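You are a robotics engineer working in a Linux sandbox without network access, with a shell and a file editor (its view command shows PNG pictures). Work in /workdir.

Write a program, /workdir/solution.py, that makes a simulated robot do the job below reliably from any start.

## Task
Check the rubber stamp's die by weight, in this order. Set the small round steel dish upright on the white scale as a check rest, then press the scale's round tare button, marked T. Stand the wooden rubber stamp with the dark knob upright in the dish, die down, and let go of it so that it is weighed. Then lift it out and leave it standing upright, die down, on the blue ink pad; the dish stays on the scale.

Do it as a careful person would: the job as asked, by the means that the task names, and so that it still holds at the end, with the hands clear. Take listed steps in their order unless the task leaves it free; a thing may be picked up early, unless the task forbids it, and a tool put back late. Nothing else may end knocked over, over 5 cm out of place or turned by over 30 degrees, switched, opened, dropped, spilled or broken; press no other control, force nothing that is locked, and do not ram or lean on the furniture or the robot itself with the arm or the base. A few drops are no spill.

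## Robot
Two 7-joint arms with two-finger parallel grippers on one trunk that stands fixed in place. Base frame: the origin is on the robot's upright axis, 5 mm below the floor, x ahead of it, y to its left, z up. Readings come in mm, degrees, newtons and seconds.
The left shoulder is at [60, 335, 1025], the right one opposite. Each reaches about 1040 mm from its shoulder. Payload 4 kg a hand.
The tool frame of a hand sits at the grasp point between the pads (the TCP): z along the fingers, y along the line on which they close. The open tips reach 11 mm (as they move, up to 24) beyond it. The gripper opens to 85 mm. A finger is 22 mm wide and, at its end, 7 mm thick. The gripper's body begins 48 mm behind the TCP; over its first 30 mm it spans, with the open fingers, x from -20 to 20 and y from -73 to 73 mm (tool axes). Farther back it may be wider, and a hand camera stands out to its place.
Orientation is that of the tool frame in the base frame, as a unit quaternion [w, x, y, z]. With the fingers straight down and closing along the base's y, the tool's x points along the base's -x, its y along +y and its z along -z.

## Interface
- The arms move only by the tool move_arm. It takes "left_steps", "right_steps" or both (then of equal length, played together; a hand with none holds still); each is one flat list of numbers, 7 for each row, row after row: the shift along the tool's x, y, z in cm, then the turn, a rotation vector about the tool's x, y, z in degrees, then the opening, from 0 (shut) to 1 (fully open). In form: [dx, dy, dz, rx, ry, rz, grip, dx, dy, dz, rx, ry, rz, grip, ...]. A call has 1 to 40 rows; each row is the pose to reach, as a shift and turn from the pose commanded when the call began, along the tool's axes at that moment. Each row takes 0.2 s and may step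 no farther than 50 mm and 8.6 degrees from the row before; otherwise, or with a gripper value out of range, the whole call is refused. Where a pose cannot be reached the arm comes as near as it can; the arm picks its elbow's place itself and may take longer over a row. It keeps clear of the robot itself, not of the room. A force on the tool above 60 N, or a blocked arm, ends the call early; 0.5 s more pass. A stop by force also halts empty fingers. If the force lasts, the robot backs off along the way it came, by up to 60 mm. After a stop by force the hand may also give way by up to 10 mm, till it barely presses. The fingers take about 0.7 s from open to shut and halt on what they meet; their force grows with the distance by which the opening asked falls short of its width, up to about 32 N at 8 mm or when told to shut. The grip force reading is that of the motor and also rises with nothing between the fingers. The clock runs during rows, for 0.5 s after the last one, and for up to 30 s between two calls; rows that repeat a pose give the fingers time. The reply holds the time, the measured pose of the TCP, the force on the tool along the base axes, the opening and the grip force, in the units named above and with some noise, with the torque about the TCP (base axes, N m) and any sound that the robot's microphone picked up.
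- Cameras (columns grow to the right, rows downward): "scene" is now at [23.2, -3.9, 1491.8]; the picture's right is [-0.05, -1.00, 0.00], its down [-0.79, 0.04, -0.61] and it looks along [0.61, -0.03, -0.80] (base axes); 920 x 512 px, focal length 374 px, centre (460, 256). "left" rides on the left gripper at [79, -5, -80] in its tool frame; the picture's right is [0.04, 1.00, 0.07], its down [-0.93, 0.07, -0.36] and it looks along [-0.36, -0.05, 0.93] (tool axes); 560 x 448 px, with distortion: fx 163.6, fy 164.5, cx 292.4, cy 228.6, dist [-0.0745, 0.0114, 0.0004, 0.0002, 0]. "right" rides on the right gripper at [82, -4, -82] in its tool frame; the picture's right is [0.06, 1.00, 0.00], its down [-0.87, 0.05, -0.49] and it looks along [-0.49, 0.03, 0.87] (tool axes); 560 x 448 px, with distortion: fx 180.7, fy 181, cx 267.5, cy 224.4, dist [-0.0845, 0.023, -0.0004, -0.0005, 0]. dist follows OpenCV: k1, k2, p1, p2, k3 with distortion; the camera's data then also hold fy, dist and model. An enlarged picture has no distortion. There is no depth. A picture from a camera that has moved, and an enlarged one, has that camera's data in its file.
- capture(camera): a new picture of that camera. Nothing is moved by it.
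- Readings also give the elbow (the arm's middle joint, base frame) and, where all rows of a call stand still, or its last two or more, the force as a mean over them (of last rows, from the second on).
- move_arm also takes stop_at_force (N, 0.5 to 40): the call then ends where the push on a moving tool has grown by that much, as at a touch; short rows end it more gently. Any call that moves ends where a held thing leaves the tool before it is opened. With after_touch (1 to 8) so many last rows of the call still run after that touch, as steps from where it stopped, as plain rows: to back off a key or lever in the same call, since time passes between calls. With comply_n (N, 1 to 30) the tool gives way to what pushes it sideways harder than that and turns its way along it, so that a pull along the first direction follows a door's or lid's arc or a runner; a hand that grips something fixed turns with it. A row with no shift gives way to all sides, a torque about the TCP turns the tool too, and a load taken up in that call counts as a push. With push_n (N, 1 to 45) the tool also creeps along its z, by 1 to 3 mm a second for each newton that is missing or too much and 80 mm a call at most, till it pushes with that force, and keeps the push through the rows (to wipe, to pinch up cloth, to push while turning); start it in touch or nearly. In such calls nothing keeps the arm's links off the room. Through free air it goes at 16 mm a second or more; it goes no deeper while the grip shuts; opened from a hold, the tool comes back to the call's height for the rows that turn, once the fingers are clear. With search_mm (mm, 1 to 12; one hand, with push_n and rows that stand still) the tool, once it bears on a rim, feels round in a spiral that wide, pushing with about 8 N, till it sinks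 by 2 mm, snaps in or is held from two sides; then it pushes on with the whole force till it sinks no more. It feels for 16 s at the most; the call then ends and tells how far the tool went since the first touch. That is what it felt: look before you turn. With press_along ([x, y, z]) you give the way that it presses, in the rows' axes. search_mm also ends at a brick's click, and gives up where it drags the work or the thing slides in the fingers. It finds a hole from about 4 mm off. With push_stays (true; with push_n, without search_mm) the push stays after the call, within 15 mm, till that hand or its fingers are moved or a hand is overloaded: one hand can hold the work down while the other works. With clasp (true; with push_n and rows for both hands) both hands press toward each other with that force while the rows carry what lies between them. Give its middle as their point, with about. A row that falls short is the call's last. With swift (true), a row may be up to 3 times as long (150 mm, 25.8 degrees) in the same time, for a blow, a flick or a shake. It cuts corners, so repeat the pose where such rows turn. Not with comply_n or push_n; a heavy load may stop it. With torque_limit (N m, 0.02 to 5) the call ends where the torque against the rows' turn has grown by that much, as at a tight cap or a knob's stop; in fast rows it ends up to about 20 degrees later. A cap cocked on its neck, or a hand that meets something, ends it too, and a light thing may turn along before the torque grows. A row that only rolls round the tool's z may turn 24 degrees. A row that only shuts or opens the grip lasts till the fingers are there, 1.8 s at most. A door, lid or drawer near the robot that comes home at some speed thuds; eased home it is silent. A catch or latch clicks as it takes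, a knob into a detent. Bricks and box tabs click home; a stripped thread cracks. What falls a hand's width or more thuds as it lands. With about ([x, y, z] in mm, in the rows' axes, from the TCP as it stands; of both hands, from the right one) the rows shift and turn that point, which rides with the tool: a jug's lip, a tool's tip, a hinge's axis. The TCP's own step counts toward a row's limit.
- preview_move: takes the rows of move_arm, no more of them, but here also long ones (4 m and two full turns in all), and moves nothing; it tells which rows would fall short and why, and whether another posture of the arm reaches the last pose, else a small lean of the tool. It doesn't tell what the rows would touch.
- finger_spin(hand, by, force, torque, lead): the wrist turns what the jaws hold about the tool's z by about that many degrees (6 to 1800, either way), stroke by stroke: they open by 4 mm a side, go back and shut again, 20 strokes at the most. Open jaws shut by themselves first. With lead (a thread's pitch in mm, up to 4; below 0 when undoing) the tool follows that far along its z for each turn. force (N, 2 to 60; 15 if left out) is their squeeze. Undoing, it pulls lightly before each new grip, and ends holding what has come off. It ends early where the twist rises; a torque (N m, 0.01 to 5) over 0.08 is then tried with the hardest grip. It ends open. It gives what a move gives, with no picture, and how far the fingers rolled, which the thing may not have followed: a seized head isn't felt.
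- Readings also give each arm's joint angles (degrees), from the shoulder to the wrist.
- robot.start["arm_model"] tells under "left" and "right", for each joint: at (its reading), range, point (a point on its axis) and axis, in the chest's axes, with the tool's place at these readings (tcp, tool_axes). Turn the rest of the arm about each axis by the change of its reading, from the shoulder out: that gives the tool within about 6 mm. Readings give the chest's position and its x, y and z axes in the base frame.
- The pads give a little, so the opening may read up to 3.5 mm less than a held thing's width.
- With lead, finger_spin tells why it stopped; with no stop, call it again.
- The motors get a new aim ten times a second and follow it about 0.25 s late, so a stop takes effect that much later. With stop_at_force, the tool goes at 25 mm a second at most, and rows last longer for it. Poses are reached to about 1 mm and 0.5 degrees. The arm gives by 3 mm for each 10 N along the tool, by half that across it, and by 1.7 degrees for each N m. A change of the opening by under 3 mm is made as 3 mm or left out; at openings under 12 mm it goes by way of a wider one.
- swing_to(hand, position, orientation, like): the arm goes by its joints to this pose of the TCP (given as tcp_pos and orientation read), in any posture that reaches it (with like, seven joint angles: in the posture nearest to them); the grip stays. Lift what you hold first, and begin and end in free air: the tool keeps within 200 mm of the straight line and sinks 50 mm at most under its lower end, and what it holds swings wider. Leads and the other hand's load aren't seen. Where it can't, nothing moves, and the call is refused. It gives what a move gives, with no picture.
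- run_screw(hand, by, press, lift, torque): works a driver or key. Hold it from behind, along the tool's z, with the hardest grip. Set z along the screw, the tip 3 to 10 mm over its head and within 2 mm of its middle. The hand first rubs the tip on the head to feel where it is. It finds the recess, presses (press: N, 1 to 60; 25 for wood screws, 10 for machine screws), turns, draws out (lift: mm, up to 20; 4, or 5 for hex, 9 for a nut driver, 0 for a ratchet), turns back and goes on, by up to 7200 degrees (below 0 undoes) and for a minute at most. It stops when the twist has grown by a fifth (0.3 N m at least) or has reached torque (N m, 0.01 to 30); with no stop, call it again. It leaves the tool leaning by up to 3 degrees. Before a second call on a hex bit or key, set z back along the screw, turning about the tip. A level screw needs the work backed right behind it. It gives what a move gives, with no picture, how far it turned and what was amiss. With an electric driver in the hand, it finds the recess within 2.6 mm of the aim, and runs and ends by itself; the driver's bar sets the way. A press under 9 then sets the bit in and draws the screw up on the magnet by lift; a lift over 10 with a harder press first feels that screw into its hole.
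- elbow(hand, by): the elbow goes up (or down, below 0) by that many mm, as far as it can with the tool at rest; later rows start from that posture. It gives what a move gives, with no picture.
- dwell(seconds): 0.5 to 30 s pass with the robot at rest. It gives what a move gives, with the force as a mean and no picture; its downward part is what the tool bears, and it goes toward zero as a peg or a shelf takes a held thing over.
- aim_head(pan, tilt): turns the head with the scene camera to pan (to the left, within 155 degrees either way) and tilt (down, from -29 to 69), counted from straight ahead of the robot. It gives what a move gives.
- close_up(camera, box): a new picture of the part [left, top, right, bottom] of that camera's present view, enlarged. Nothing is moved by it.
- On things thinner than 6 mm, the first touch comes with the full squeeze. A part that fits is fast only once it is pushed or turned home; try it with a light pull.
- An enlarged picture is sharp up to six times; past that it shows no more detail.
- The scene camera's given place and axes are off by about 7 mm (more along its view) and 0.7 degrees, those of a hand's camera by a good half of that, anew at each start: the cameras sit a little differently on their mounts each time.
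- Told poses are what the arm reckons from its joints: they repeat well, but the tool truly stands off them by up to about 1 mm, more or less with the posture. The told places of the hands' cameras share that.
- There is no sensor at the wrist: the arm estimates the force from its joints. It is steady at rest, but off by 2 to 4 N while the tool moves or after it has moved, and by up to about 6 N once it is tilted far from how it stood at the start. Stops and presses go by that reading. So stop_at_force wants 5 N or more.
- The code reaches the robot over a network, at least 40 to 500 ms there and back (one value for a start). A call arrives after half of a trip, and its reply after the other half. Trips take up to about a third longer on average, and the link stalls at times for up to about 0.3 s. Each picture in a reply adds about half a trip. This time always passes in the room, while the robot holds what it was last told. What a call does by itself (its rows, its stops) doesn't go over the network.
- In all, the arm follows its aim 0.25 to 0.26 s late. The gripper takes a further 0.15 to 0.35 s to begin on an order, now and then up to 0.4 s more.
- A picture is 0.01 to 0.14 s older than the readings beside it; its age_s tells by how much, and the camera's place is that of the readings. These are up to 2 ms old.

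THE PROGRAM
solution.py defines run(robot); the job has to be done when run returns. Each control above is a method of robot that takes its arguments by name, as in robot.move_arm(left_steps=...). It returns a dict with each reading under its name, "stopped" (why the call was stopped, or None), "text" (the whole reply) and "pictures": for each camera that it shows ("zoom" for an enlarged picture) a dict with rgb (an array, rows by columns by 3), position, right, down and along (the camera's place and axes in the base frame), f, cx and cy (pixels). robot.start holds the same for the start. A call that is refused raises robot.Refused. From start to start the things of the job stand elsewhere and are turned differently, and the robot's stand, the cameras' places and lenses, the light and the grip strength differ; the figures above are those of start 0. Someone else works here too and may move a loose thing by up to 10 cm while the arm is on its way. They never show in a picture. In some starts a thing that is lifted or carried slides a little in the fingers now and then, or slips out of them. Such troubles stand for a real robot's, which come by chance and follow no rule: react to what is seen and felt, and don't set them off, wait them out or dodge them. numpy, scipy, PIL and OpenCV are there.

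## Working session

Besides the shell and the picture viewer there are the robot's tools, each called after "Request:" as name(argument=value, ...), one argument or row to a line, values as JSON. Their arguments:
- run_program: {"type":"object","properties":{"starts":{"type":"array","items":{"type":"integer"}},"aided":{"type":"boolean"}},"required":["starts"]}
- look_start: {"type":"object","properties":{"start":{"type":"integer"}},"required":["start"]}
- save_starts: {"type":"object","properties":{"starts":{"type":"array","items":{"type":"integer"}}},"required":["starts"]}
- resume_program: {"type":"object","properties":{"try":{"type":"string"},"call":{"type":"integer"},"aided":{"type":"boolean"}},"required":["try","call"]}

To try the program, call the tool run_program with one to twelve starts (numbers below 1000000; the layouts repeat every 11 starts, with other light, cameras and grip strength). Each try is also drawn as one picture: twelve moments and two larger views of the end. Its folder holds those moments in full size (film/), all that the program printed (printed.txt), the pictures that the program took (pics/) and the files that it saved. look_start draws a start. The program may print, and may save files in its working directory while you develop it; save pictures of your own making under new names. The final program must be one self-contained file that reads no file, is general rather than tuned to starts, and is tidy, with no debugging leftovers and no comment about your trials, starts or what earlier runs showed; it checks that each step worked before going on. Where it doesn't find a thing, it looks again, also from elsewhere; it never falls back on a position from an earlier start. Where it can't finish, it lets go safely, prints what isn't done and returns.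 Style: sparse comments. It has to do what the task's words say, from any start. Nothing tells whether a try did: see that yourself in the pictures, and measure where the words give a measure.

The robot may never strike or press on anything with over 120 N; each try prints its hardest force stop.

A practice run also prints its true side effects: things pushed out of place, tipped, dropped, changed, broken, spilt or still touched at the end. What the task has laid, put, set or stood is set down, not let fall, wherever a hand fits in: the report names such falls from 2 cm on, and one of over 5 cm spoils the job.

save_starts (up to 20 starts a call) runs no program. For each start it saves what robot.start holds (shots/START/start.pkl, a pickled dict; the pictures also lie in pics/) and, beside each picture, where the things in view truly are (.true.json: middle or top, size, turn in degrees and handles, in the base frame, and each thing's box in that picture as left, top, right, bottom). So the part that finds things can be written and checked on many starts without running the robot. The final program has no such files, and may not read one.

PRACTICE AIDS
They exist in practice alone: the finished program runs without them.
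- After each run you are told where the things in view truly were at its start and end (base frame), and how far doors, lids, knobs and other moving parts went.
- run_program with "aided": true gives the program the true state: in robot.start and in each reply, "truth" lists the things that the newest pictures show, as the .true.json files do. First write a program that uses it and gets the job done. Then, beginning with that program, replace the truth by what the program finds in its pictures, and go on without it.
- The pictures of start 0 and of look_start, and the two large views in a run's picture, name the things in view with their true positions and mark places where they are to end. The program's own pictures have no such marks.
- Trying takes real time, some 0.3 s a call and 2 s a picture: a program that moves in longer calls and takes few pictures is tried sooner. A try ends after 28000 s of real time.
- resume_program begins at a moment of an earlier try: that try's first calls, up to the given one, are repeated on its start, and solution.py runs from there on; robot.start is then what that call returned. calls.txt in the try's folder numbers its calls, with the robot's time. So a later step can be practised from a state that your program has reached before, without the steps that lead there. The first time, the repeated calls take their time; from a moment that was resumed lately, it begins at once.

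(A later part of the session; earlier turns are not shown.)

View /workdir/v/a.png

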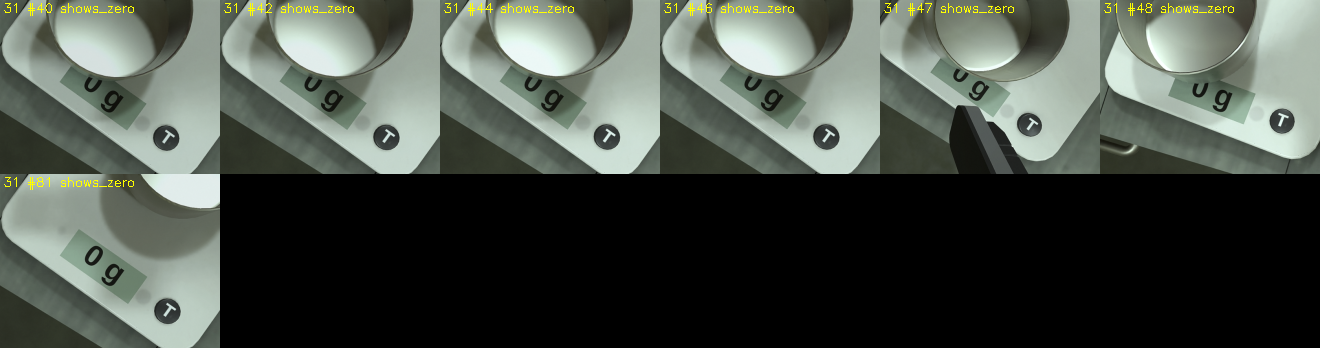

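```bash
cd /workdir && cat src/a_vision.py
```

```text
"""Tare a steel dish on the scale, weigh the rubber stamp in it, and stand the stamp on the ink pad.

Lengths are in mm and angles in degrees, in the base frame unless said otherwise.
"""
from contextlib import contextmanager
from dataclasses import dataclass, field, replace
from functools import cached_property
from itertools import product

import cv2
import numpy as np
from scipy import ndimage
from scipy.spatial.transform import Rotation

UP = np.array([0.0, 0.0, 1.0])
WORK_AREA = np.array([[380.0, -850.0], [1050.0, 850.0]])
FULL_OPENING = 85.0
FINGERS_DOWN = np.diag([1.0, -1.0, -1.0])
YAWS = range(-180, 180, 15)
USUAL_BENCH_HEIGHT = 750.0
TRAVEL_HEIGHT = 150.0
CLEARANCE = 15.0
MAX_SETBACKS = 14


class Setback(Exception):
    """A step went wrong in a way that another attempt may mend."""


# Geometry

def wrap(angle, period=360):
    return (angle + period / 2) % period - period / 2


def ramp(value, low, high):
    return np.clip((value - low) / (high - low), 0, 1)


def unit(vector):
    return vector / np.linalg.norm(vector, axis=-1, keepdims=True)


def apart(a, b):
    return np.hypot(*(a - b)[:2])


def bearing(vector):
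    return np.degrees(np.arctan2(vector[1], vector[0]))


def rotation(vector):
    return cv2.Rodrigues(np.radians(vector, dtype=float))[0]


def heading(yaw):
    return rotation(yaw * UP)[:, 0]


def attitude(yaw, lean, roll=0.0):
    """Fingers down but leaning ahead along yaw, with the hand camera on that side."""
    return rotation((0, 0, yaw)) @ rotation((0, -lean, 0)) @ rotation((roll, 0, 0)) @ FINGERS_DOWN


def attitude_angles(turn):
    return Rotation.from_matrix(turn @ FINGERS_DOWN).as_euler("ZYX", degrees=True) * [1, -1, 1]


def circle(radius, z=0.0, count=24):
    angles = np.linspace(0, 2 * np.pi, count, endpoint=False)
    return np.c_[radius * np.cos(angles), radius * np.sin(angles), np.full(count, z)]


def box(xs, ys, zs):
    return np.array(list(product(xs, ys, zs)), float)


def rectangle(half_x, half_y, corner):
    """Points along the straight sides of a rounded rectangle, and their outward normals."""
    along = np.linspace(-1, 1, 20)
    ends = box((-half_x, half_x), along * (half_y - corner), [0])
    sides = box(along * (half_x - corner), (-half_y, half_y), [0])
    return np.r_[ends, sides], unit(np.r_[ends * [1, 0, 0], sides * [0, 1, 0]])


@dataclass(frozen=True, eq=False)
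class Pose:
    at: np.ndarray
    turn: np.ndarray = field(default_factory=lambda: np.eye(3))
    size: float = 1.0
    score: float = 0.0

    @property
    def yaw(self):
        return bearing(self.turn[:, 0])

    @property
    def tilt(self):
        return np.degrees(np.arccos(np.clip(self.turn[2, 2], -1, 1)))

    def world(self, points):
        return self.at + self.size * np.asarray(points) @ self.turn.T

    def local(self, points):
        return (points - self.at) @ self.turn / self.size

    def shifted(self, by):
        return replace(self, at=self.at + by)

    def at_height(self, z):
        return self.shifted((z - self.at[2]) * UP)

    def pinned(self, local_point, to):
        return self.shifted(to - self.world(local_point))

    def levelled(self, local_point):
        """This pose set upright about a point, if it leans no more than a fit may err."""
        upright = replace(self, turn=rotation(self.yaw * UP)).pinned(local_point, self.world(local_point))
        return upright if self.tilt < 5 else self

    def carried(self, old, new):
        """This pose after riding along with a frame that went from old to new."""
        return replace(self, at=new.world(old.local(self.at)), turn=new.turn @ old.turn.T @ self.turn)


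def path(start, end, step):
    """Tool poses from start to end that never roll the wrist round its back."""
    first, last = attitude_angles(start.turn), attitude_angles(end.turn)
    count = int(max(np.linalg.norm(end.at - start.at) / step, abs(last - first).sum() / 4)) + 2
    return [Pose(at, attitude(*angles))
            for at, angles in zip(np.linspace(start.at, end.at, count), np.linspace(first, last, count))]


def finger_reach(opening):
    return 24 - 13 * (max(opening - 10, 0) / 75) ** 2


def finger_hulls(opening):
    """Convex parts of both fingers, in the tool frame."""
    y, z = opening / 2, finger_reach(opening)
    finger = [box((-11, 11), (y, y + 7), (z - 38, z)),
              box((-12, 12), (y + 2, y + 12), (z - 45, z - 8)),
              np.r_[box((-19, 19), (y, y + 28), [z - 38]), box((-20, 20), (0, 62 + y / 4), [-62])]]
    return finger + [part * [1, -1, 1] for part in finger]


def hand_outline(opening):
    """Points on the fingers, the camera and the wrist, in the tool frame."""
    camera = box((55, 105), (-28, 28), (-105, -62))
    return np.vstack([*finger_hulls(opening), camera, *(circle(48, z, 8) for z in range(-90, -350, -50))])


# Seeing

class View:
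    """An undistorted picture with its camera; the given convex hulls hide parts of it."""

    def __init__(self, picture, shift=0.0, hulls=()):
        self.rgb = picture["rgb"]
        self.eye = np.array(picture["position"]) + shift
        self.axes = np.array([picture[key] for key in ("right", "down", "along")])
        self.focal = picture["f"]
        self.centre = np.array([picture["cx"], picture["cy"]]) - 0.5
        hidden = np.zeros(self.rgb.shape[:2], np.uint8)
        for hull in hulls:
            fill_hull(hidden, self.project(hull), 1)
        self.clear = 1 - cv2.dilate(hidden, np.ones((9, 9))).astype(np.float32)

    def project(self, points):
        seen = (points - self.eye) @ self.axes.T
        return self.centre + self.focal * seen[..., :2] / np.maximum(seen[..., 2:], 5)

    def hit(self, pixel, z):
        ray = np.append((np.asarray(pixel) - self.centre) / self.focal, 1) @ self.axes
        return self.eye + ray * (z - self.eye[2]) / min(ray[2], -0.05)

    def pixels_per_mm(self, point):
        return self.focal / max((point - self.eye) @ self.axes[2], 30)

    def sample(self, image, points):
        pixels = self.project(points).astype(np.float32).reshape(-1, points.shape[-2], 2)
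        return cv2.remap(image, pixels, None, cv2.INTER_LINEAR).reshape(points.shape[:-1] + image.shape[2:])

    def plane(self, z):
        """A millimetre grid over the work area in view, at height z."""
        rows, columns = self.clear.shape
        corners = np.array([self.hit(pixel, z)[:2] for pixel in product((0, columns), (0, rows))])
        low, high = np.clip([corners.min(0), corners.max(0)], *WORK_AREA)
        x, y = np.meshgrid(np.arange(low[0], high[0] + 2), np.arange(low[1], high[1] + 2))
        return np.dstack([x, y, np.full_like(x, z)])

    @cached_property
    def logs(self):
        return np.log(cv2.GaussianBlur(self.rgb.astype(np.float32), (0, 0), 0.9) + 6)

    @cached_property
    def light(self):
        return self.logs.mean(2)

    @cached_property
    def tint(self):
        """Red over green and green over blue, with the greys in view as white balance."""
        tint = -np.diff(self.logs)
        grey = (self.light >= np.percentile(self.light, 40)) & (np.linalg.norm(tint, axis=2) < 0.35)
        return cv2.split(tint - np.median(tint[grey], 0) if grey.any() else tint)

    @cached_property
    def blue(self):
        red, yellow = self.tint
        return ramp(-yellow, 0.05, 0.45) * ramp(red, -0.8, -0.6)

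    @cached_property
    def woods(self):
        """How far each pixel looks like pale wood, and how far like dark red wood."""
        red, yellow = self.tint
        paler = ramp(yellow - 0.55 * red - 0.15 * ramp(-self.light, -4.5, -3.8), -0.03, 0.03)
        return (paler * ramp(red, 0.07, 0.14) * ramp(yellow, 0.1, 0.18) * self.clear,
                (1 - paler) * ramp(red, 0.12, 0.26) * ramp(yellow, -0.18, -0.08) * self.clear)

    @cached_property
    def grain(self):
        return edge_directions(self.light)

    def mean_in_sight(self, values, points):
        weights = self.sample(self.clear, points)
        return float(values @ weights / max(weights.sum(), 0.3 * len(weights)))

    def contrast(self, image, points, normals, widths):
        """How well the image steps down across an outline, from -1 to 1."""
        steps = np.reshape(widths, (-1, 1, 1)) * normals
        inner, outer = self.sample(image, np.array([points - steps, points + steps]))
        return self.mean_in_sight(np.tanh((inner - outer) / 0.5).mean(0), points)


def edge_tensor(image):
    dx, dy = (cv2.Sobel(image, cv2.CV_32F, *order, scale=1 / 8) for order in ((1, 0), (0, 1)))
    return cv2.merge([dx * dx - dy * dy, 2 * dx * dy, dx * dx + dy * dy])


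def edge_directions(image):
    """Directions of edges as doubled angles, with a length of up to 1 for a clear edge."""
    tensor = cv2.GaussianBlur(edge_tensor(image), (0, 0), 1.0)
    return np.ascontiguousarray(tensor[..., :2] / (tensor[..., 2:] + 0.025 ** 2))


def fill_hull(image, pixels, value):
    cv2.fillConvexPoly(image, cv2.convexHull(np.round(pixels * 16).astype(np.int32)), value, shift=4)


def climb(score, spread, rounds=30, crowd=24):
    """Maximise score from zero on by an evolution strategy with the given first step sizes."""
    random = np.random.default_rng(0)
    mean, shape = np.zeros(len(spread)), np.eye(len(spread))
    best = score(mean), mean
    for _ in range(rounds):
        steps = random.standard_normal((crowd, len(spread))) @ np.linalg.cholesky(shape).T
        scores = np.array([score((mean + step) * spread) for step in steps])
        elite = steps[np.argsort(-scores)[:crowd // 4]]
        if scores.max() > best[0]:
            best = scores.max(), (mean + elite[0]) * spread
        shape = 0.6 * shape + 0.35 * elite.T @ elite / len(elite)
        mean = mean + elite.mean(0)
    return best


def best_of(poses, count=1):
    return sorted(poses, key=lambda pose: -pose.score)[:count]


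def peaks(image, floor, window, count):
    rows, columns = np.nonzero((image > floor) & (image == ndimage.maximum_filter(image, window)))
    kept = []
    for i in np.argsort(-image[rows, columns]):
        if all(np.hypot(rows[i] - row, columns[i] - column) > window / 2 for row, column in kept):
            kept.append((rows[i], columns[i]))
    return kept[:count]


def oblongs(mask, grid, half):
    """Poses of the blobs in a top view that are about as large and square as the given oblong."""
    mask = cv2.morphologyEx(mask.astype(np.uint8), cv2.MORPH_OPEN, np.ones((3, 3)))
    for contour in cv2.findContours(mask, cv2.RETR_EXTERNAL, cv2.CHAIN_APPROX_SIMPLE)[0]:
        middle, sides, yaw = cv2.minAreaRect(contour)
        if (sides[0] > sides[1]) != (half[0] > half[1]):
            sides, yaw = sides[::-1], yaw + 90
        sizes = np.array(sides) / 2 / half
        if np.all(abs(sizes - 1) < 0.3) and np.ptp(sizes) < 0.2 and cv2.contourArea(contour) > 0.4 * np.prod(sides):
            yield Pose(grid[0, 0] + [*middle, 0], rotation(yaw * UP), sizes.mean())


class Thing:
    """A model that is fitted to views. Subclasses give guesses(view, z) and match(view, pose)."""
    mark = np.zeros(3)
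    swivel = (0, 0, 1)
    good = 0.5

    def middle(self, pose):
        return pose.world(self.mark / 2)

    def hulls(self, pose):
        return [pose.world(part) for part in self.parts]

    def laid(self, pose, spot):
        """The pose shifted so that the thing rests over the spot."""
        lowest = np.vstack(self.hulls(pose))[:, 2].min()
        return pose.shifted(spot - np.append(self.middle(pose)[:2], lowest))

    def rated(self, views, pose):
        return replace(pose, score=np.mean([self.match(view, pose) for view in views]))

    def fit(self, views, pose, shift, swivel=(0, 0, 0), growth=0.0, rounds=30):
        def varied(change):
            turned = Pose(pose.at, rotation(change[3:6]) @ pose.turn, pose.size * np.exp(change[6]))
            return turned.pinned(self.mark, pose.world(self.mark) + change[:3])

        score, change = climb(lambda change: self.rated(views, varied(change)).score,
                              np.array([*shift, *swivel, growth]), rounds)
        return replace(varied(change), score=score)

    def find(self, view, z):
        """The best pose in one view, taking the thing's mark to be at height z."""
        guesses = best_of((self.rated([view], pose) for pose in self.guesses(view, z)), 4)
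        fits = [self.fit([view], pose, (2, 2, 0), self.swivel, 0.02, rounds=20) for pose in guesses]
        fits = [pose for pose in fits if pose.score > self.good and abs(pose.size - 1) < 0.3]
        return next(iter(best_of(fits)), None)

    def triangulate(self, views, poses):
        """Slide the poses found in single views along their rays until one fits all views as well."""
        guess, = best_of(self.rated(views, Pose(view.eye + (pose.at - view.eye) * size / pose.size, pose.turn, size))
                         for view, pose in zip(views, poses) for size in np.arange(0.86, 1.15, 0.01))
        pose = self.fit(views, guess, (1, 1, 2), self.swivel, 0.01, rounds=40)
        agreed = all(self.match(view, pose) > single.score - 0.17 for view, single in zip(views, poses))
        return pose if agreed and pose.score > self.good and abs(pose.size - 1) < 0.11 else None


class Button(Thing):
    """Origin: the middle of its face."""
    name = "tare button"
    extent = 15
    outline = circle(9, -1)

    def match(self, view, pose):
        return -view.contrast(view.light, pose.world(self.outline), circle(1) @ pose.turn.T, (0.7, 2))


class Scale(Thing):
    """Origin: the middle of its top; the display reads along x."""
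    name = "scale"
    height = 18
    half = np.array([85, 110])
    extent = 140
    seat, leeway, room = np.array([0, 8, 0]), 28, 50
    button = np.array([55, -86.5, 3])
    display = np.array([0, -86.5, 0])
    outline, normals = rectangle(*half, corner=20)

    def guesses(self, view, z):
        grid = view.plane(z)
        light = view.sample(view.light, grid)
        for drop in (0.25, 0.4, 0.55, 0.7):
            for pose in oblongs(light > np.percentile(light, 99) - drop, grid, self.half):
                yield max(pose, replace(pose, turn=rotation(180 * UP) @ pose.turn),
                          key=lambda turned: self.button_darkness(view, turned))

    def button_darkness(self, view, pose):
        spot, around = (pose.world(self.button + circle(radius)) for radius in (6, 15))
        if view.sample(view.clear, spot).mean() < 0.8:
            return 0.25
        return np.median(view.sample(view.light, around)) - view.sample(view.light, spot).mean()

    def match(self, view, pose):
        edges = view.contrast(view.light, pose.world(self.outline), self.normals @ pose.turn.T, (1, 2, 5))
        return 0.8 * edges + 0.2 * BUTTON.match(view, replace(pose, at=pose.world(self.button)))

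    def covers(self, pose, points, margin):
        return np.all(abs(pose.local(points)[:, :2]) < self.half + margin, 1)

    def shows_zero(self, view, pose):
        """Whether the display reads "0 g"; None where glare or something in the way hides it."""
        step = 0.25
        x, y = np.meshgrid(np.arange(-27, 27, step), np.arange(12, -11, -step))
        window = pose.world(self.display + np.dstack([x, y, 0 * x]))
        ink = 1 - np.exp(-cv2.morphologyEx(view.sample(view.light, window), cv2.MORPH_BLACKHAT, np.ones((25, 25))))
        if view.sample(view.clear, window).min() < 0.5 or ink.max() < 0.25:
            return None
        marks = ink > np.maximum(0.55 * ndimage.maximum_filter(ink, 15), 0.3 * ink.max())
        spans = [span for span, in ndimage.find_objects(ndimage.label(marks.sum(0) * step > 1.5)[0])]
        whole = all(marks[:, span].any(1).sum() * step > 12 for span in spans)
        if len(spans) < 2 or not whole or abs(x[0, spans[0].start] + x[0, spans[-1].stop - 1]) > 6:
            return None
        digit = marks[:, spans[0]]
        holes, count = ndimage.label(ndimage.binary_fill_holes(digit) & ~digit)
        return bool(len(spans) == 2 and count == 1 and holes.any(1).sum() * step > 8)


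class Pad(Thing):
    """Origin: the middle of the blue felt, which is longest along x."""
    name = "ink pad"
    height = 14
    half = np.array([52, 31.5])
    extent = 65
    seat, leeway = np.zeros(3), 14
    outline, normals = rectangle(*half, corner=4)
    good = 0.6

    def guesses(self, view, z):
        grid = view.plane(z)
        return oblongs(view.sample(view.blue, grid) > 0.5, grid, self.half)

    def match(self, view, pose):
        return view.contrast(view.blue, pose.world(self.outline), self.normals @ pose.turn.T, (0.7, 1.5, 4))

    def covers(self, pose, points, margin):
        return np.all(abs(pose.local(points)[:, :2]) < self.half + 4 + margin, 1)


class Dish(Thing):
    """Origin: the middle of its foot. It is known by the circles of its rim and its bottom."""
    name = "dish"
    height = 40
    radius = 44
    extent = 55
    seat, leeway = 3.5 * UP, 14
    gape, widths = 38, (1.5, 11)
    mark = height * UP
    outward, rim, floor, foot = circle(1, 0, 90), circle(radius, height, 90), circle(41, 4, 90), circle(42.5, 1, 90)
    parts = [np.r_[circle(radius + 2), circle(radius + 2, height)]]
    swivel = (3, 3, 0)
    good = 0.55

    def guesses(self, view, z):
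        grid = view.plane(z)
        grain = edge_directions(view.sample(view.light, grid)) * view.sample(view.clear, grid)[..., None]
        y, x = np.mgrid[-55:56, -55:56]
        angle = 2 * np.arctan2(y, x)
        sizes = np.arange(0.88, 1.13, 0.03)
        votes = []
        for size in sizes:
            ring = np.exp(-((np.hypot(x, y) - size * self.radius) / 1.5) ** 2)
            votes.append(cv2.filter2D(grain[..., 0], -1, np.cos(angle) * ring / ring.sum())
                         + cv2.filter2D(grain[..., 1], -1, np.sin(angle) * ring / ring.sum()))
        votes = np.dstack(votes)
        tips = [lean * heading(yaw) for lean, yaw in product((9, 17, 25), range(0, 360, 30))]
        for cell in peaks(votes.max(2), 0.15, 9, 6):
            level = Pose(grid[cell], size=sizes[votes[cell].argmax()]).pinned(self.mark, grid[cell])
            tipped = (replace(level, turn=rotation(tip)).pinned(self.mark, grid[cell]) for tip in tips)
            yield level
            yield from best_of(self.rated([view], pose) for pose in tipped)

    def match(self, view, pose):
        eye = pose.local(view.eye)
        outside = self.outward @ eye > self.radius
        mouth = self.floor + (eye - self.floor) * self.height / eye[2]
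        inside = np.linalg.norm(mouth[:, :2], axis=1) < self.radius - 2
        lower = np.r_[self.floor[inside], self.foot[outside]]
        return 0.65 * self.on_edge(view, pose, self.rim) + 0.35 * self.on_edge(view, pose, lower)

    def on_edge(self, view, pose, points):
        """How well edges in the view run round the dish's axis at the given points."""
        outward = unit(points * [1, 1, 0])
        band = pose.world(points + np.reshape((0, -1, 1), (-1, 1, 1)) * outward)
        dx, dy = unit(view.project(pose.world(points + np.cross(UP, outward))) - view.project(band[0])).T
        grain = view.sample(view.grain, band).mean(0)
        return view.mean_in_sight(grain[:, 0] * (dy * dy - dx * dx) - grain[:, 1] * 2 * dx * dy, band[0])

    def covers(self, pose, points, margin):
        return np.linalg.norm(pose.local(points)[:, :2], axis=1) < self.radius + 1 + margin

    def grasps(self, pose):
        """Pinches of the wall, each with a cost."""
        for yaw, lean, side in product(YAWS, (15, 30, 45), (-1, 1)):
            turn = attitude(yaw, lean)
            pinch = pose.world(side * self.radius * turn[:, 1] + (self.height - 7) * UP)
            yield Pose(pinch, pose.turn @ turn).pinned((0, 0, 10), pinch), 0


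class Stamp(Thing):
    """Origin: the middle of its die, which is longest along x. Its mark is the middle of the knob."""
    name = "stamp"
    height = 64
    extent = 50
    gape, widths = 56, (21, 33)
    mark = height * UP
    block = box((-31, 31), (-15, 15), (3.5, 18))
    die = box((-30, 30), (-14, 14), (0, 3.5))
    label = box((-26, 26), [15], (4.5, 17))
    rings = [circle(radius, z, 16) for radius, z in ((8.5, 18), (5.7, 30), (6, 46), (12.8, 58), (13.8, 69), (7, 78))]
    handle = [np.vstack(rings[:2]), np.vstack(rings[1:3]), np.vstack(rings[2:])]
    parts = [block, die, *handle]
    # Ways it can come to rest, standing, lying or propped up, with the knob's height in each.
    rests = [((0, 0, 0), 64), ((90, 0, 0), 14), ((0, 104, 0), 14), ((55, 0, 0), 45), ((0, 60, 0), 55)]
    swivel = (4, 4, 5)
    good = 0.6

    def guesses(self, view, z):
        pale, dark = view.woods
        zoom = view.pixels_per_mm(view.hit(np.array(dark.shape[::-1]) / 2, z))
        blobs = cv2.GaussianBlur(dark, (0, 0), 7 * zoom) - cv2.GaussianBlur(dark, (0, 0), 14 * zoom)
        blobs *= cv2.blur(pale, (int(160 * zoom),) * 2) > 0.005
        for (row, column), (tip, height) in product(peaks(blobs, 0.15, int(20 * zoom), 6), self.rests):
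            knob = view.hit((column, row), z - self.height + height)
            poses = (Pose(knob, rotation(yaw * UP) @ rotation(tip)) for yaw in range(0, 360, 12))
            yield from best_of(self.rated([view], pose.pinned(self.mark, knob)) for pose in poses)

    def match(self, view, pose):
        """Draw the model and compare its colours and its outline with the view."""
        dark, pale, either = 3, 2, 1
        eye = pose.local(view.eye)
        base = [(self.block, pale)] + [(self.label * [1, np.sign(eye[1]), 1], either)] * int(abs(eye[1]) > 15)
        handle = [(part, dark) for part in self.handle] + [(self.rings[-1], either)] * int(eye[2] > 78)
        parts = [(self.die, dark)] + base + handle if eye[2] > 10 else handle + base + [(self.die, dark)]
        outlines = [view.project(pose.world(part)) for part, _ in parts]
        band = int(6 * view.pixels_per_mm(pose.at)) + 1
        pixels = np.vstack(outlines)
        low, high = np.clip([pixels.min(0) - band, pixels.max(0) + band], 0, view.clear.shape[::-1]).astype(int)
        if np.any(high - low < 4 * band):
            return 0.0
        crop = np.s_[low[1]:high[1], low[0]:high[0]]
        clear = view.clear[crop]
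        drawn = np.zeros(clear.shape, np.uint8)
        for outline, (_, colour) in zip(outlines, parts):
            fill_hull(drawn, outline - low, colour)
        woods = [wood[crop] for wood in view.woods]
        fringe = (cv2.dilate(drawn, np.ones((2 * band + 1,) * 2, np.uint8)) > 0) & (drawn == 0)
        spill = np.mean([wood[fringe].sum() for wood in woods])
        colours = np.mean([wood[drawn == colour].sum() / (clear[drawn == colour].sum() + spill + 1)
                           for wood, colour in zip(woods, (pale, dark))])
        edges = edge_tensor(cv2.GaussianBlur(np.float32(drawn > 0), (0, 0), 1.2)) * clear[..., None]
        outline = (edges[..., :2] * view.grain[crop]).sum() / (edges[..., 2].sum() + 1)
        return float(0.6 * colours + 0.4 * outline)

    def grasps(self, pose):
        """Grips across the knob, each with a cost that favours the deeper ones."""
        knob = pose.world(self.mark)
        yaws = YAWS if pose.tilt < 10 else bearing(pose.turn[:, 2]) + np.array([0, 180])
        for yaw, lean, depth in product(yaws, range(-30, 61, 10), (5, 11, 17)):
            yield Pose(knob, attitude(yaw, lean)).pinned((0, 0, depth), knob), (depth - 5) / 10


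BUTTON, SCALE, PAD, DISH, STAMP = Button(), Scale(), Pad(), Dish(), Stamp()


def camera_error(view, tool, opening):
    """How far a hand camera sits off its told place, in the tool frame, judged by the fingertips."""
    # Edges on a finger's side, (outward of the pad, beyond the tip), each with its darker side.
    edges = [((1.8, -24), (1.8, -2), (-1, 0)), ((7, -24), (7, -10), (1, 0)), ((11.2, -24), (11.2, -15), (-1, 0)),
             ((7.6, -8), (9.4, -8), (0, -1)), ((0.3, 0), (1.4, 0), (0, -1))]
    points = np.vstack([np.linspace((11, *a), (11, *b), 8) for a, b, _ in edges])
    points += [0, opening / 2, finger_reach(opening) - 2.5]
    normals = np.repeat([(0, *darker) for _, _, darker in edges], 8, 0)
    points = tool.world(np.r_[points, points * [1, -1, 1]])
    normals = np.r_[normals, normals * [1, -1, 1]] @ tool.turn.T

    def score(shift):
        return view.contrast(view.light, points - shift @ view.axes, normals, (0.4, 0.9, 1.8))

    rough = max(box(range(-8, 9, 2), range(-8, 9, 2), range(-12, 13, 3)), key=score)
    quality, fine = climb(lambda change: score(rough + change), np.array([1, 1, 2]))
    return quality, (rough + fine) @ view.axes @ tool.turn
```

```bash
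cd /workdir && sed -n 1,330p src/b_job.py
```

```text
# Moving

def close_up(robot, camera, wide, point, radius):
    """An enlarged picture of what lies round a point of the camera's wide view."""
    size = np.array(wide.clear.shape[::-1])
    half = np.minimum(radius * wide.pixels_per_mm(point) * size / size[1], size / 2)
    middle = np.clip(wide.project(point), half, size - half)
    return robot.close_up(camera=camera, box=np.r_[middle - half, middle + half].tolist())["pictures"]["zoom"]


class Arm:
    wrist = np.array([0, 0, -309.5])
    fingertip = np.array([-9, 0, 24])

    def __init__(self, robot, side, places):
        self.robot, self.side, self.places = robot, side, places
        sign = 1 if side == "left" else -1
        self.shoulder = np.array([60.0, 335 * sign, 1025])
        self.rest = Pose(np.array([270.0, 300 * sign, 930]), attitude(-10 * sign, 10))
        self.read(robot.start)
        self.first_tool, self.first_view = self.tool, View(robot.start["pictures"][side])
        self.camera_trust, self.camera_shift = 0.0, np.zeros(3)
        self.grip = 1.0
        self.held = self.taken_at = None
        self.parked = False

    def read(self, reply):
        w, x, y, z = reply[f"{self.side}_orientation"]
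        self.tool = Pose(np.array(reply[f"{self.side}_tcp_pos"], float), Rotation.from_quat([x, y, z, w]).as_matrix())
        self.opening = reply[f"{self.side}_opening"]

    def strain(self, tool):
        """How awkward a tool pose is for this arm; infinite where it is out of reach."""
        reach = tool.world(self.wrist) - self.shoulder
        stretch = np.linalg.norm(reach)
        twist = tool.yaw - bearing(tool.at - self.shoulder)
        lean = np.degrees(np.arctan2(tool.turn[2, 0], -tool.turn[2, 2]))
        if not 270 < stretch < 722 or abs(twist) > 130 or abs(tool.yaw) > 165 or abs(lean) > 72:
            return np.inf
        return (twist / 60) ** 2 + ((lean - 30) / 35) ** 2 + ramp(stretch, 660, 722) ** 2

    def play(self, poses, **options):
        """Run through the poses in one call; returns why it stopped, if it did."""
        rows = [[*self.tool.local(pose.at) / 10,
                 *Rotation.from_matrix(self.tool.turn.T @ pose.turn).as_rotvec(degrees=True), self.grip]
                for pose in poses]
        before, thing, self.parked = self.tool, self.held, False
        reply = self.robot.move_arm(**{f"{self.side}_steps": np.ravel(rows).tolist()}, **options)
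        self.read(reply)
        if thing:
            self.places[thing] = self.places[thing].carried(before, self.tool)
            if self.opening < thing.widths[0] / 2 or "left the tool" in str(reply["stopped"]):
                self.held = None
                raise Setback(f"the {thing.name} slipped out of the fingers")
        return reply["stopped"]

    def follow(self, poses):
        for first in range(0, len(poses), 40):
            part = poses[first:first + 40]
            if stopped := self.play(part):
                raise Setback(stopped)
            if np.linalg.norm(part[-1].at - self.tool.at) > 15:
                raise Setback(f"the {self.side} arm falls short")

    def move(self, goal, step=30):
        self.follow(path(self.tool, goal, step)[1:])

    def feel(self, goal, force, step):
        """Go toward the goal until something pushes back with that force; tells whether it did."""
        step = max(step, np.linalg.norm(goal.at - self.tool.at) / 39)
        return bool(self.play(path(self.tool, goal, step)[1:], stop_at_force=force))

    def lower(self, goal):
        if self.feel(goal, 9, step=5) or np.linalg.norm(goal.at - self.tool.at) > 6:
            raise Setback(f"something is in the way of the {self.side} hand")

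    def touch_down(self, tool):
        """Lower the load to about that tool pose; tells whether something bears it."""
        if self.tool.at[2] > tool.at[2] + 20:
            self.feel(tool.shifted(14 * UP), 7, step=4)
        # The force reading is noisy, so a touch counts only once a firmer push gets no farther.
        for force in (5, 6, 8, 10):
            before = self.tool.at[2]
            if not self.feel(tool.shifted(-15 * UP), force, step=1):
                return False
            if force > 5 and before - self.tool.at[2] < 2:
                break
        return True

    def rise(self, z, step=20):
        if self.tool.at[2] < z - 5:
            self.move(self.tool.at_height(z), step)

    def set_opening(self, opening):
        if self.grip != opening / FULL_OPENING:
            self.grip = opening / FULL_OPENING
            self.play([self.tool])

    def release(self):
        thing, self.held = self.held, None
        self.set_opening(thing.gape)

    def park(self):
        """Fold back before the chest with the elbow up, clear of the bench."""
        if not self.parked:
            x, y, z, w = Rotation.from_matrix(self.rest.turn).as_quat().tolist()
            self.read(self.robot.swing_to(hand=self.side, position=self.rest.at.tolist(),
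                                          orientation=[w, x, y, z], like=[10, 0, 0, 120, 0, 50, 0]))
            self.parked = True

    def picture(self, point, radius):
        return close_up(self.robot, self.side, self.first_view, self.first_tool.world(self.tool.local(point)), radius)

    def calibrate(self):
        if self.camera_trust < 0.6:
            trust, shift = camera_error(View(self.picture(self.tool.at, 65)), self.tool, self.opening)
            if trust > max(self.camera_trust, 0.4):
                self.camera_trust, self.camera_shift = trust, shift

    def look(self, point, radius, past_load=True):
        hulls = [self.tool.world(hull) for hull in finger_hulls(self.opening)]
        if self.held and past_load:
            hulls += self.held.hulls(self.places[self.held])
        return View(self.picture(point, radius), self.tool.turn @ self.camera_shift, hulls)


# The job

@dataclass
class Plan:
    cost: float = np.inf
    arm: Arm = None
    grasp: Pose = None
    goal: Pose = None


class Job:
    def __init__(self, robot):
        self.robot = robot
        self.bench = USUAL_BENCH_HEIGHT
        self.overview = []
        self.places = {}
        self.first_places = {}
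        self.arms = [Arm(robot, side, self.places) for side in ("left", "right")]
        self.set_on = {}
        self.failed_grasps = []
        self.setbacks = 0
        self.done = 0
        self.steps = [("set the dish on the scale", lambda: self.put(DISH, SCALE)),
                      ("tare the scale", self.tare),
                      ("weigh the stamp in the dish", self.weigh),
                      ("stand the stamp on the ink pad", self.ink)]

    def work(self):
        while self.done < len(self.steps) and self.setbacks < MAX_SETBACKS:
            with self.attempt():
                self.steps[self.done][1]()
                self.done += 1
            for arm in self.arms:
                self.put_back(arm)

    def withdraw(self):
        for arm in self.arms:
            self.put_back(arm)
            with self.attempt():
                self.park(arm)

    @contextmanager
    def attempt(self):
        try:
            yield
        except (Setback, self.robot.Refused) as trouble:
            print(f"Setback: {trouble}")
            self.setbacks += 1

    # Steps

    def put(self, thing, base):
        self.inspect(base)
        self.inspect(thing)
        if self.set_on.get(thing) is base and self.stands_on(thing, base):
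            return
        if thing is STAMP:
            self.stand_up(base)
        self.transfer(thing, self.goals(thing, base), base)
        if not self.stands_on(thing, base):
            raise Setback(f"the {thing.name} does not stand properly on the {base.name}")

    def tare(self):
        self.require_dish(SCALE.leeway)
        for force in (10, 18, 28, 40):
            self.press_button(force)
            if self.shows_zero():
                return
        raise Setback("the display does not show zero")

    def weigh(self):
        if PAD not in self.places:
            self.inspect(PAD)
        self.require_dish(SCALE.room)
        self.put(STAMP, DISH)
        self.robot.dwell(seconds=2)
        if self.shows_zero():
            raise Setback("the scale does not register the stamp")

    def ink(self):
        self.put(STAMP, PAD)
        if not self.dish_is_on_scale(SCALE.room):
            self.put(DISH, SCALE)

    def dish_is_on_scale(self, leeway):
        self.inspect(SCALE)
        self.inspect(DISH)
        return self.stands_on(DISH, SCALE, leeway)

    def require_dish(self, leeway):
        if not self.dish_is_on_scale(leeway):
            self.done = 0
            raise Setback("the dish has left its place on the scale")

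    def stands_on(self, thing, base, leeway=None):
        pose, seat = self.places[thing], self.places[base].world(base.seat)
        return pose.tilt < 7 and apart(pose.at, seat) < (leeway or base.leeway) and abs(pose.at[2] - seat[2]) < 10

    def stand_up(self, base):
        """Stand a toppled stamp on the bench, first turning it where no hand could right it as it lies."""
        for _ in range(3):
            pose = self.places[STAMP]
            if pose.tilt < 20:
                return
            spot = self.free_spot()
            upright = [(Pose(spot, rotation(yaw * UP), pose.size), 0) for yaw in YAWS]
            turned = [STAMP.laid(replace(pose, turn=rotation(yaw * UP) @ pose.turn), spot) for yaw in YAWS[::2]]
            self.transfer(STAMP, upright + [(laid, self.plan(STAMP, laid, upright).cost + 2) for laid in turned])
            self.inspect(base)
        raise Setback("the stamp keeps toppling")

    # Finding things

    def survey(self, pan=0, tilt=47):
        for arm in self.arms:
            self.park(arm)
        self.robot.aim_head(pan=pan, tilt=tilt)
        wide = View(self.robot.capture(camera="scene")["pictures"]["scene"])
        spots = box([700], (-380, 0, 380), [self.bench]) @ rotation(pan / 2 * UP).T
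        self.overview = [View(close_up(self.robot, "scene", wide, spot, 230)) for spot in spots]

    def whereabouts(self, thing):
        """Rough spots at which to look for the thing, the likeliest first."""
        z = self.bench + thing.height
        if thing in self.places:
            yield np.append(thing.middle(self.places[thing])[:2], z)
            self.overview = []
        for pan in (0, 25, -25):
            if pan or not self.overview:
                self.survey(pan)
            for pose in best_of(filter(None, (thing.find(view, z) for view in self.overview)), 2):
                yield thing.middle(pose)
        yield from box((600, 780), range(-400, 401, 200), [z])

    def inspect(self, thing):
        for spot in self.whereabouts(thing):
            pose = self.measure(thing, spot)
            if pose and thing is SCALE:
                self.bench = pose.at[2] - SCALE.height
            if pose and -10 < pose.at[2] - self.bench < 60:
                self.places[thing] = pose
                self.first_places.setdefault(thing, pose)
                return
        raise Setback(f"the {thing.name} is not to be seen")

    def measure(self, thing, spot):
        """The thing's pose from two hand camera views that agree, or None if it is not near the spot."""
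        arm, earlier = self.arm_for(spot), None
        for aside, back in ((105, 30), (15, 30), (100, 65), (10, 65), (95, 0)):
            self.hover(arm, spot, aside, back + thing.extent / 2)
            pose = thing.find(arm.look(spot, thing.extent + 120), self.bench + thing.height + 8)
            if pose and apart(thing.middle(pose), spot) < 200:
                spot = thing.middle(pose)
                view = arm.look(spot, thing.extent + 25)
                sighting = view, thing.fit([view], pose, (1, 1, 0), thing.swivel, 0.01)
                if earlier and apart(earlier[0].eye, view.eye) > 60:
                    if pose := thing.triangulate(*zip(earlier, sighting)):
                        return pose.levelled(thing.mark)
                earlier = sighting
            elif aside < 50 and not earlier:
                break
        return None

    def confirm(self, arm, thing, pose):
        """The thing's pose as seen from where the hand is now, if it has not been moved."""
        seen = thing.fit([arm.look(thing.middle(pose), thing.extent + 25)], pose, (2, 2, 0))
        if seen.score < 0.9 * thing.good or apart(seen.at, pose.at) > 8:
            raise Setback(f"the {thing.name} is no longer where it was")
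        return seen

    def shows_zero(self):
        scale = self.places[SCALE]
        display = scale.world(SCALE.display)
        arm = self.arm_for(display)
        for aside, back in ((0, 55), (80, 55), (-80, 55), (0, 130), (80, 130)):
            self.hover(arm, display, aside, back)
            if (zero := SCALE.shows_zero(arm.look(display, 60), scale)) is not None:
                return zero
        raise Setback("the display cannot be read")

    # Choosing poses

    def tops(self, points, margin, ignoring=None):
        """The height of the bench, or of the things on it, under each point."""
        tops = np.full(len(points), self.bench)
        for thing in (SCALE, PAD, DISH):
            if thing is not ignoring and thing in self.places:
                pose = self.places[thing]
                tops = np.maximum(tops, thing.covers(pose, points, margin) * pose.world(thing.mark)[2])
        return tops

    def free_spot(self):
        """Bare bench between the scale and the place where the stamp first stood."""
        first, scale = (self.first_places[STAMP].at_height(self.bench).at, self.places[SCALE].at_height(self.bench).at)
        spots = [first + step * unit(scale - first) for step in (40, 25, 60, 10, 80, 0, 110)]
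        return min(spots, key=lambda spot: self.tops(spot + circle(35), 20).mean())

    def lane(self):
        """The span of y that the job's things show to be free of walls."""
        ys = [-350, 350, *(pose.at[1] for pose in self.first_places.values())]
        return min(ys), max(ys)
```

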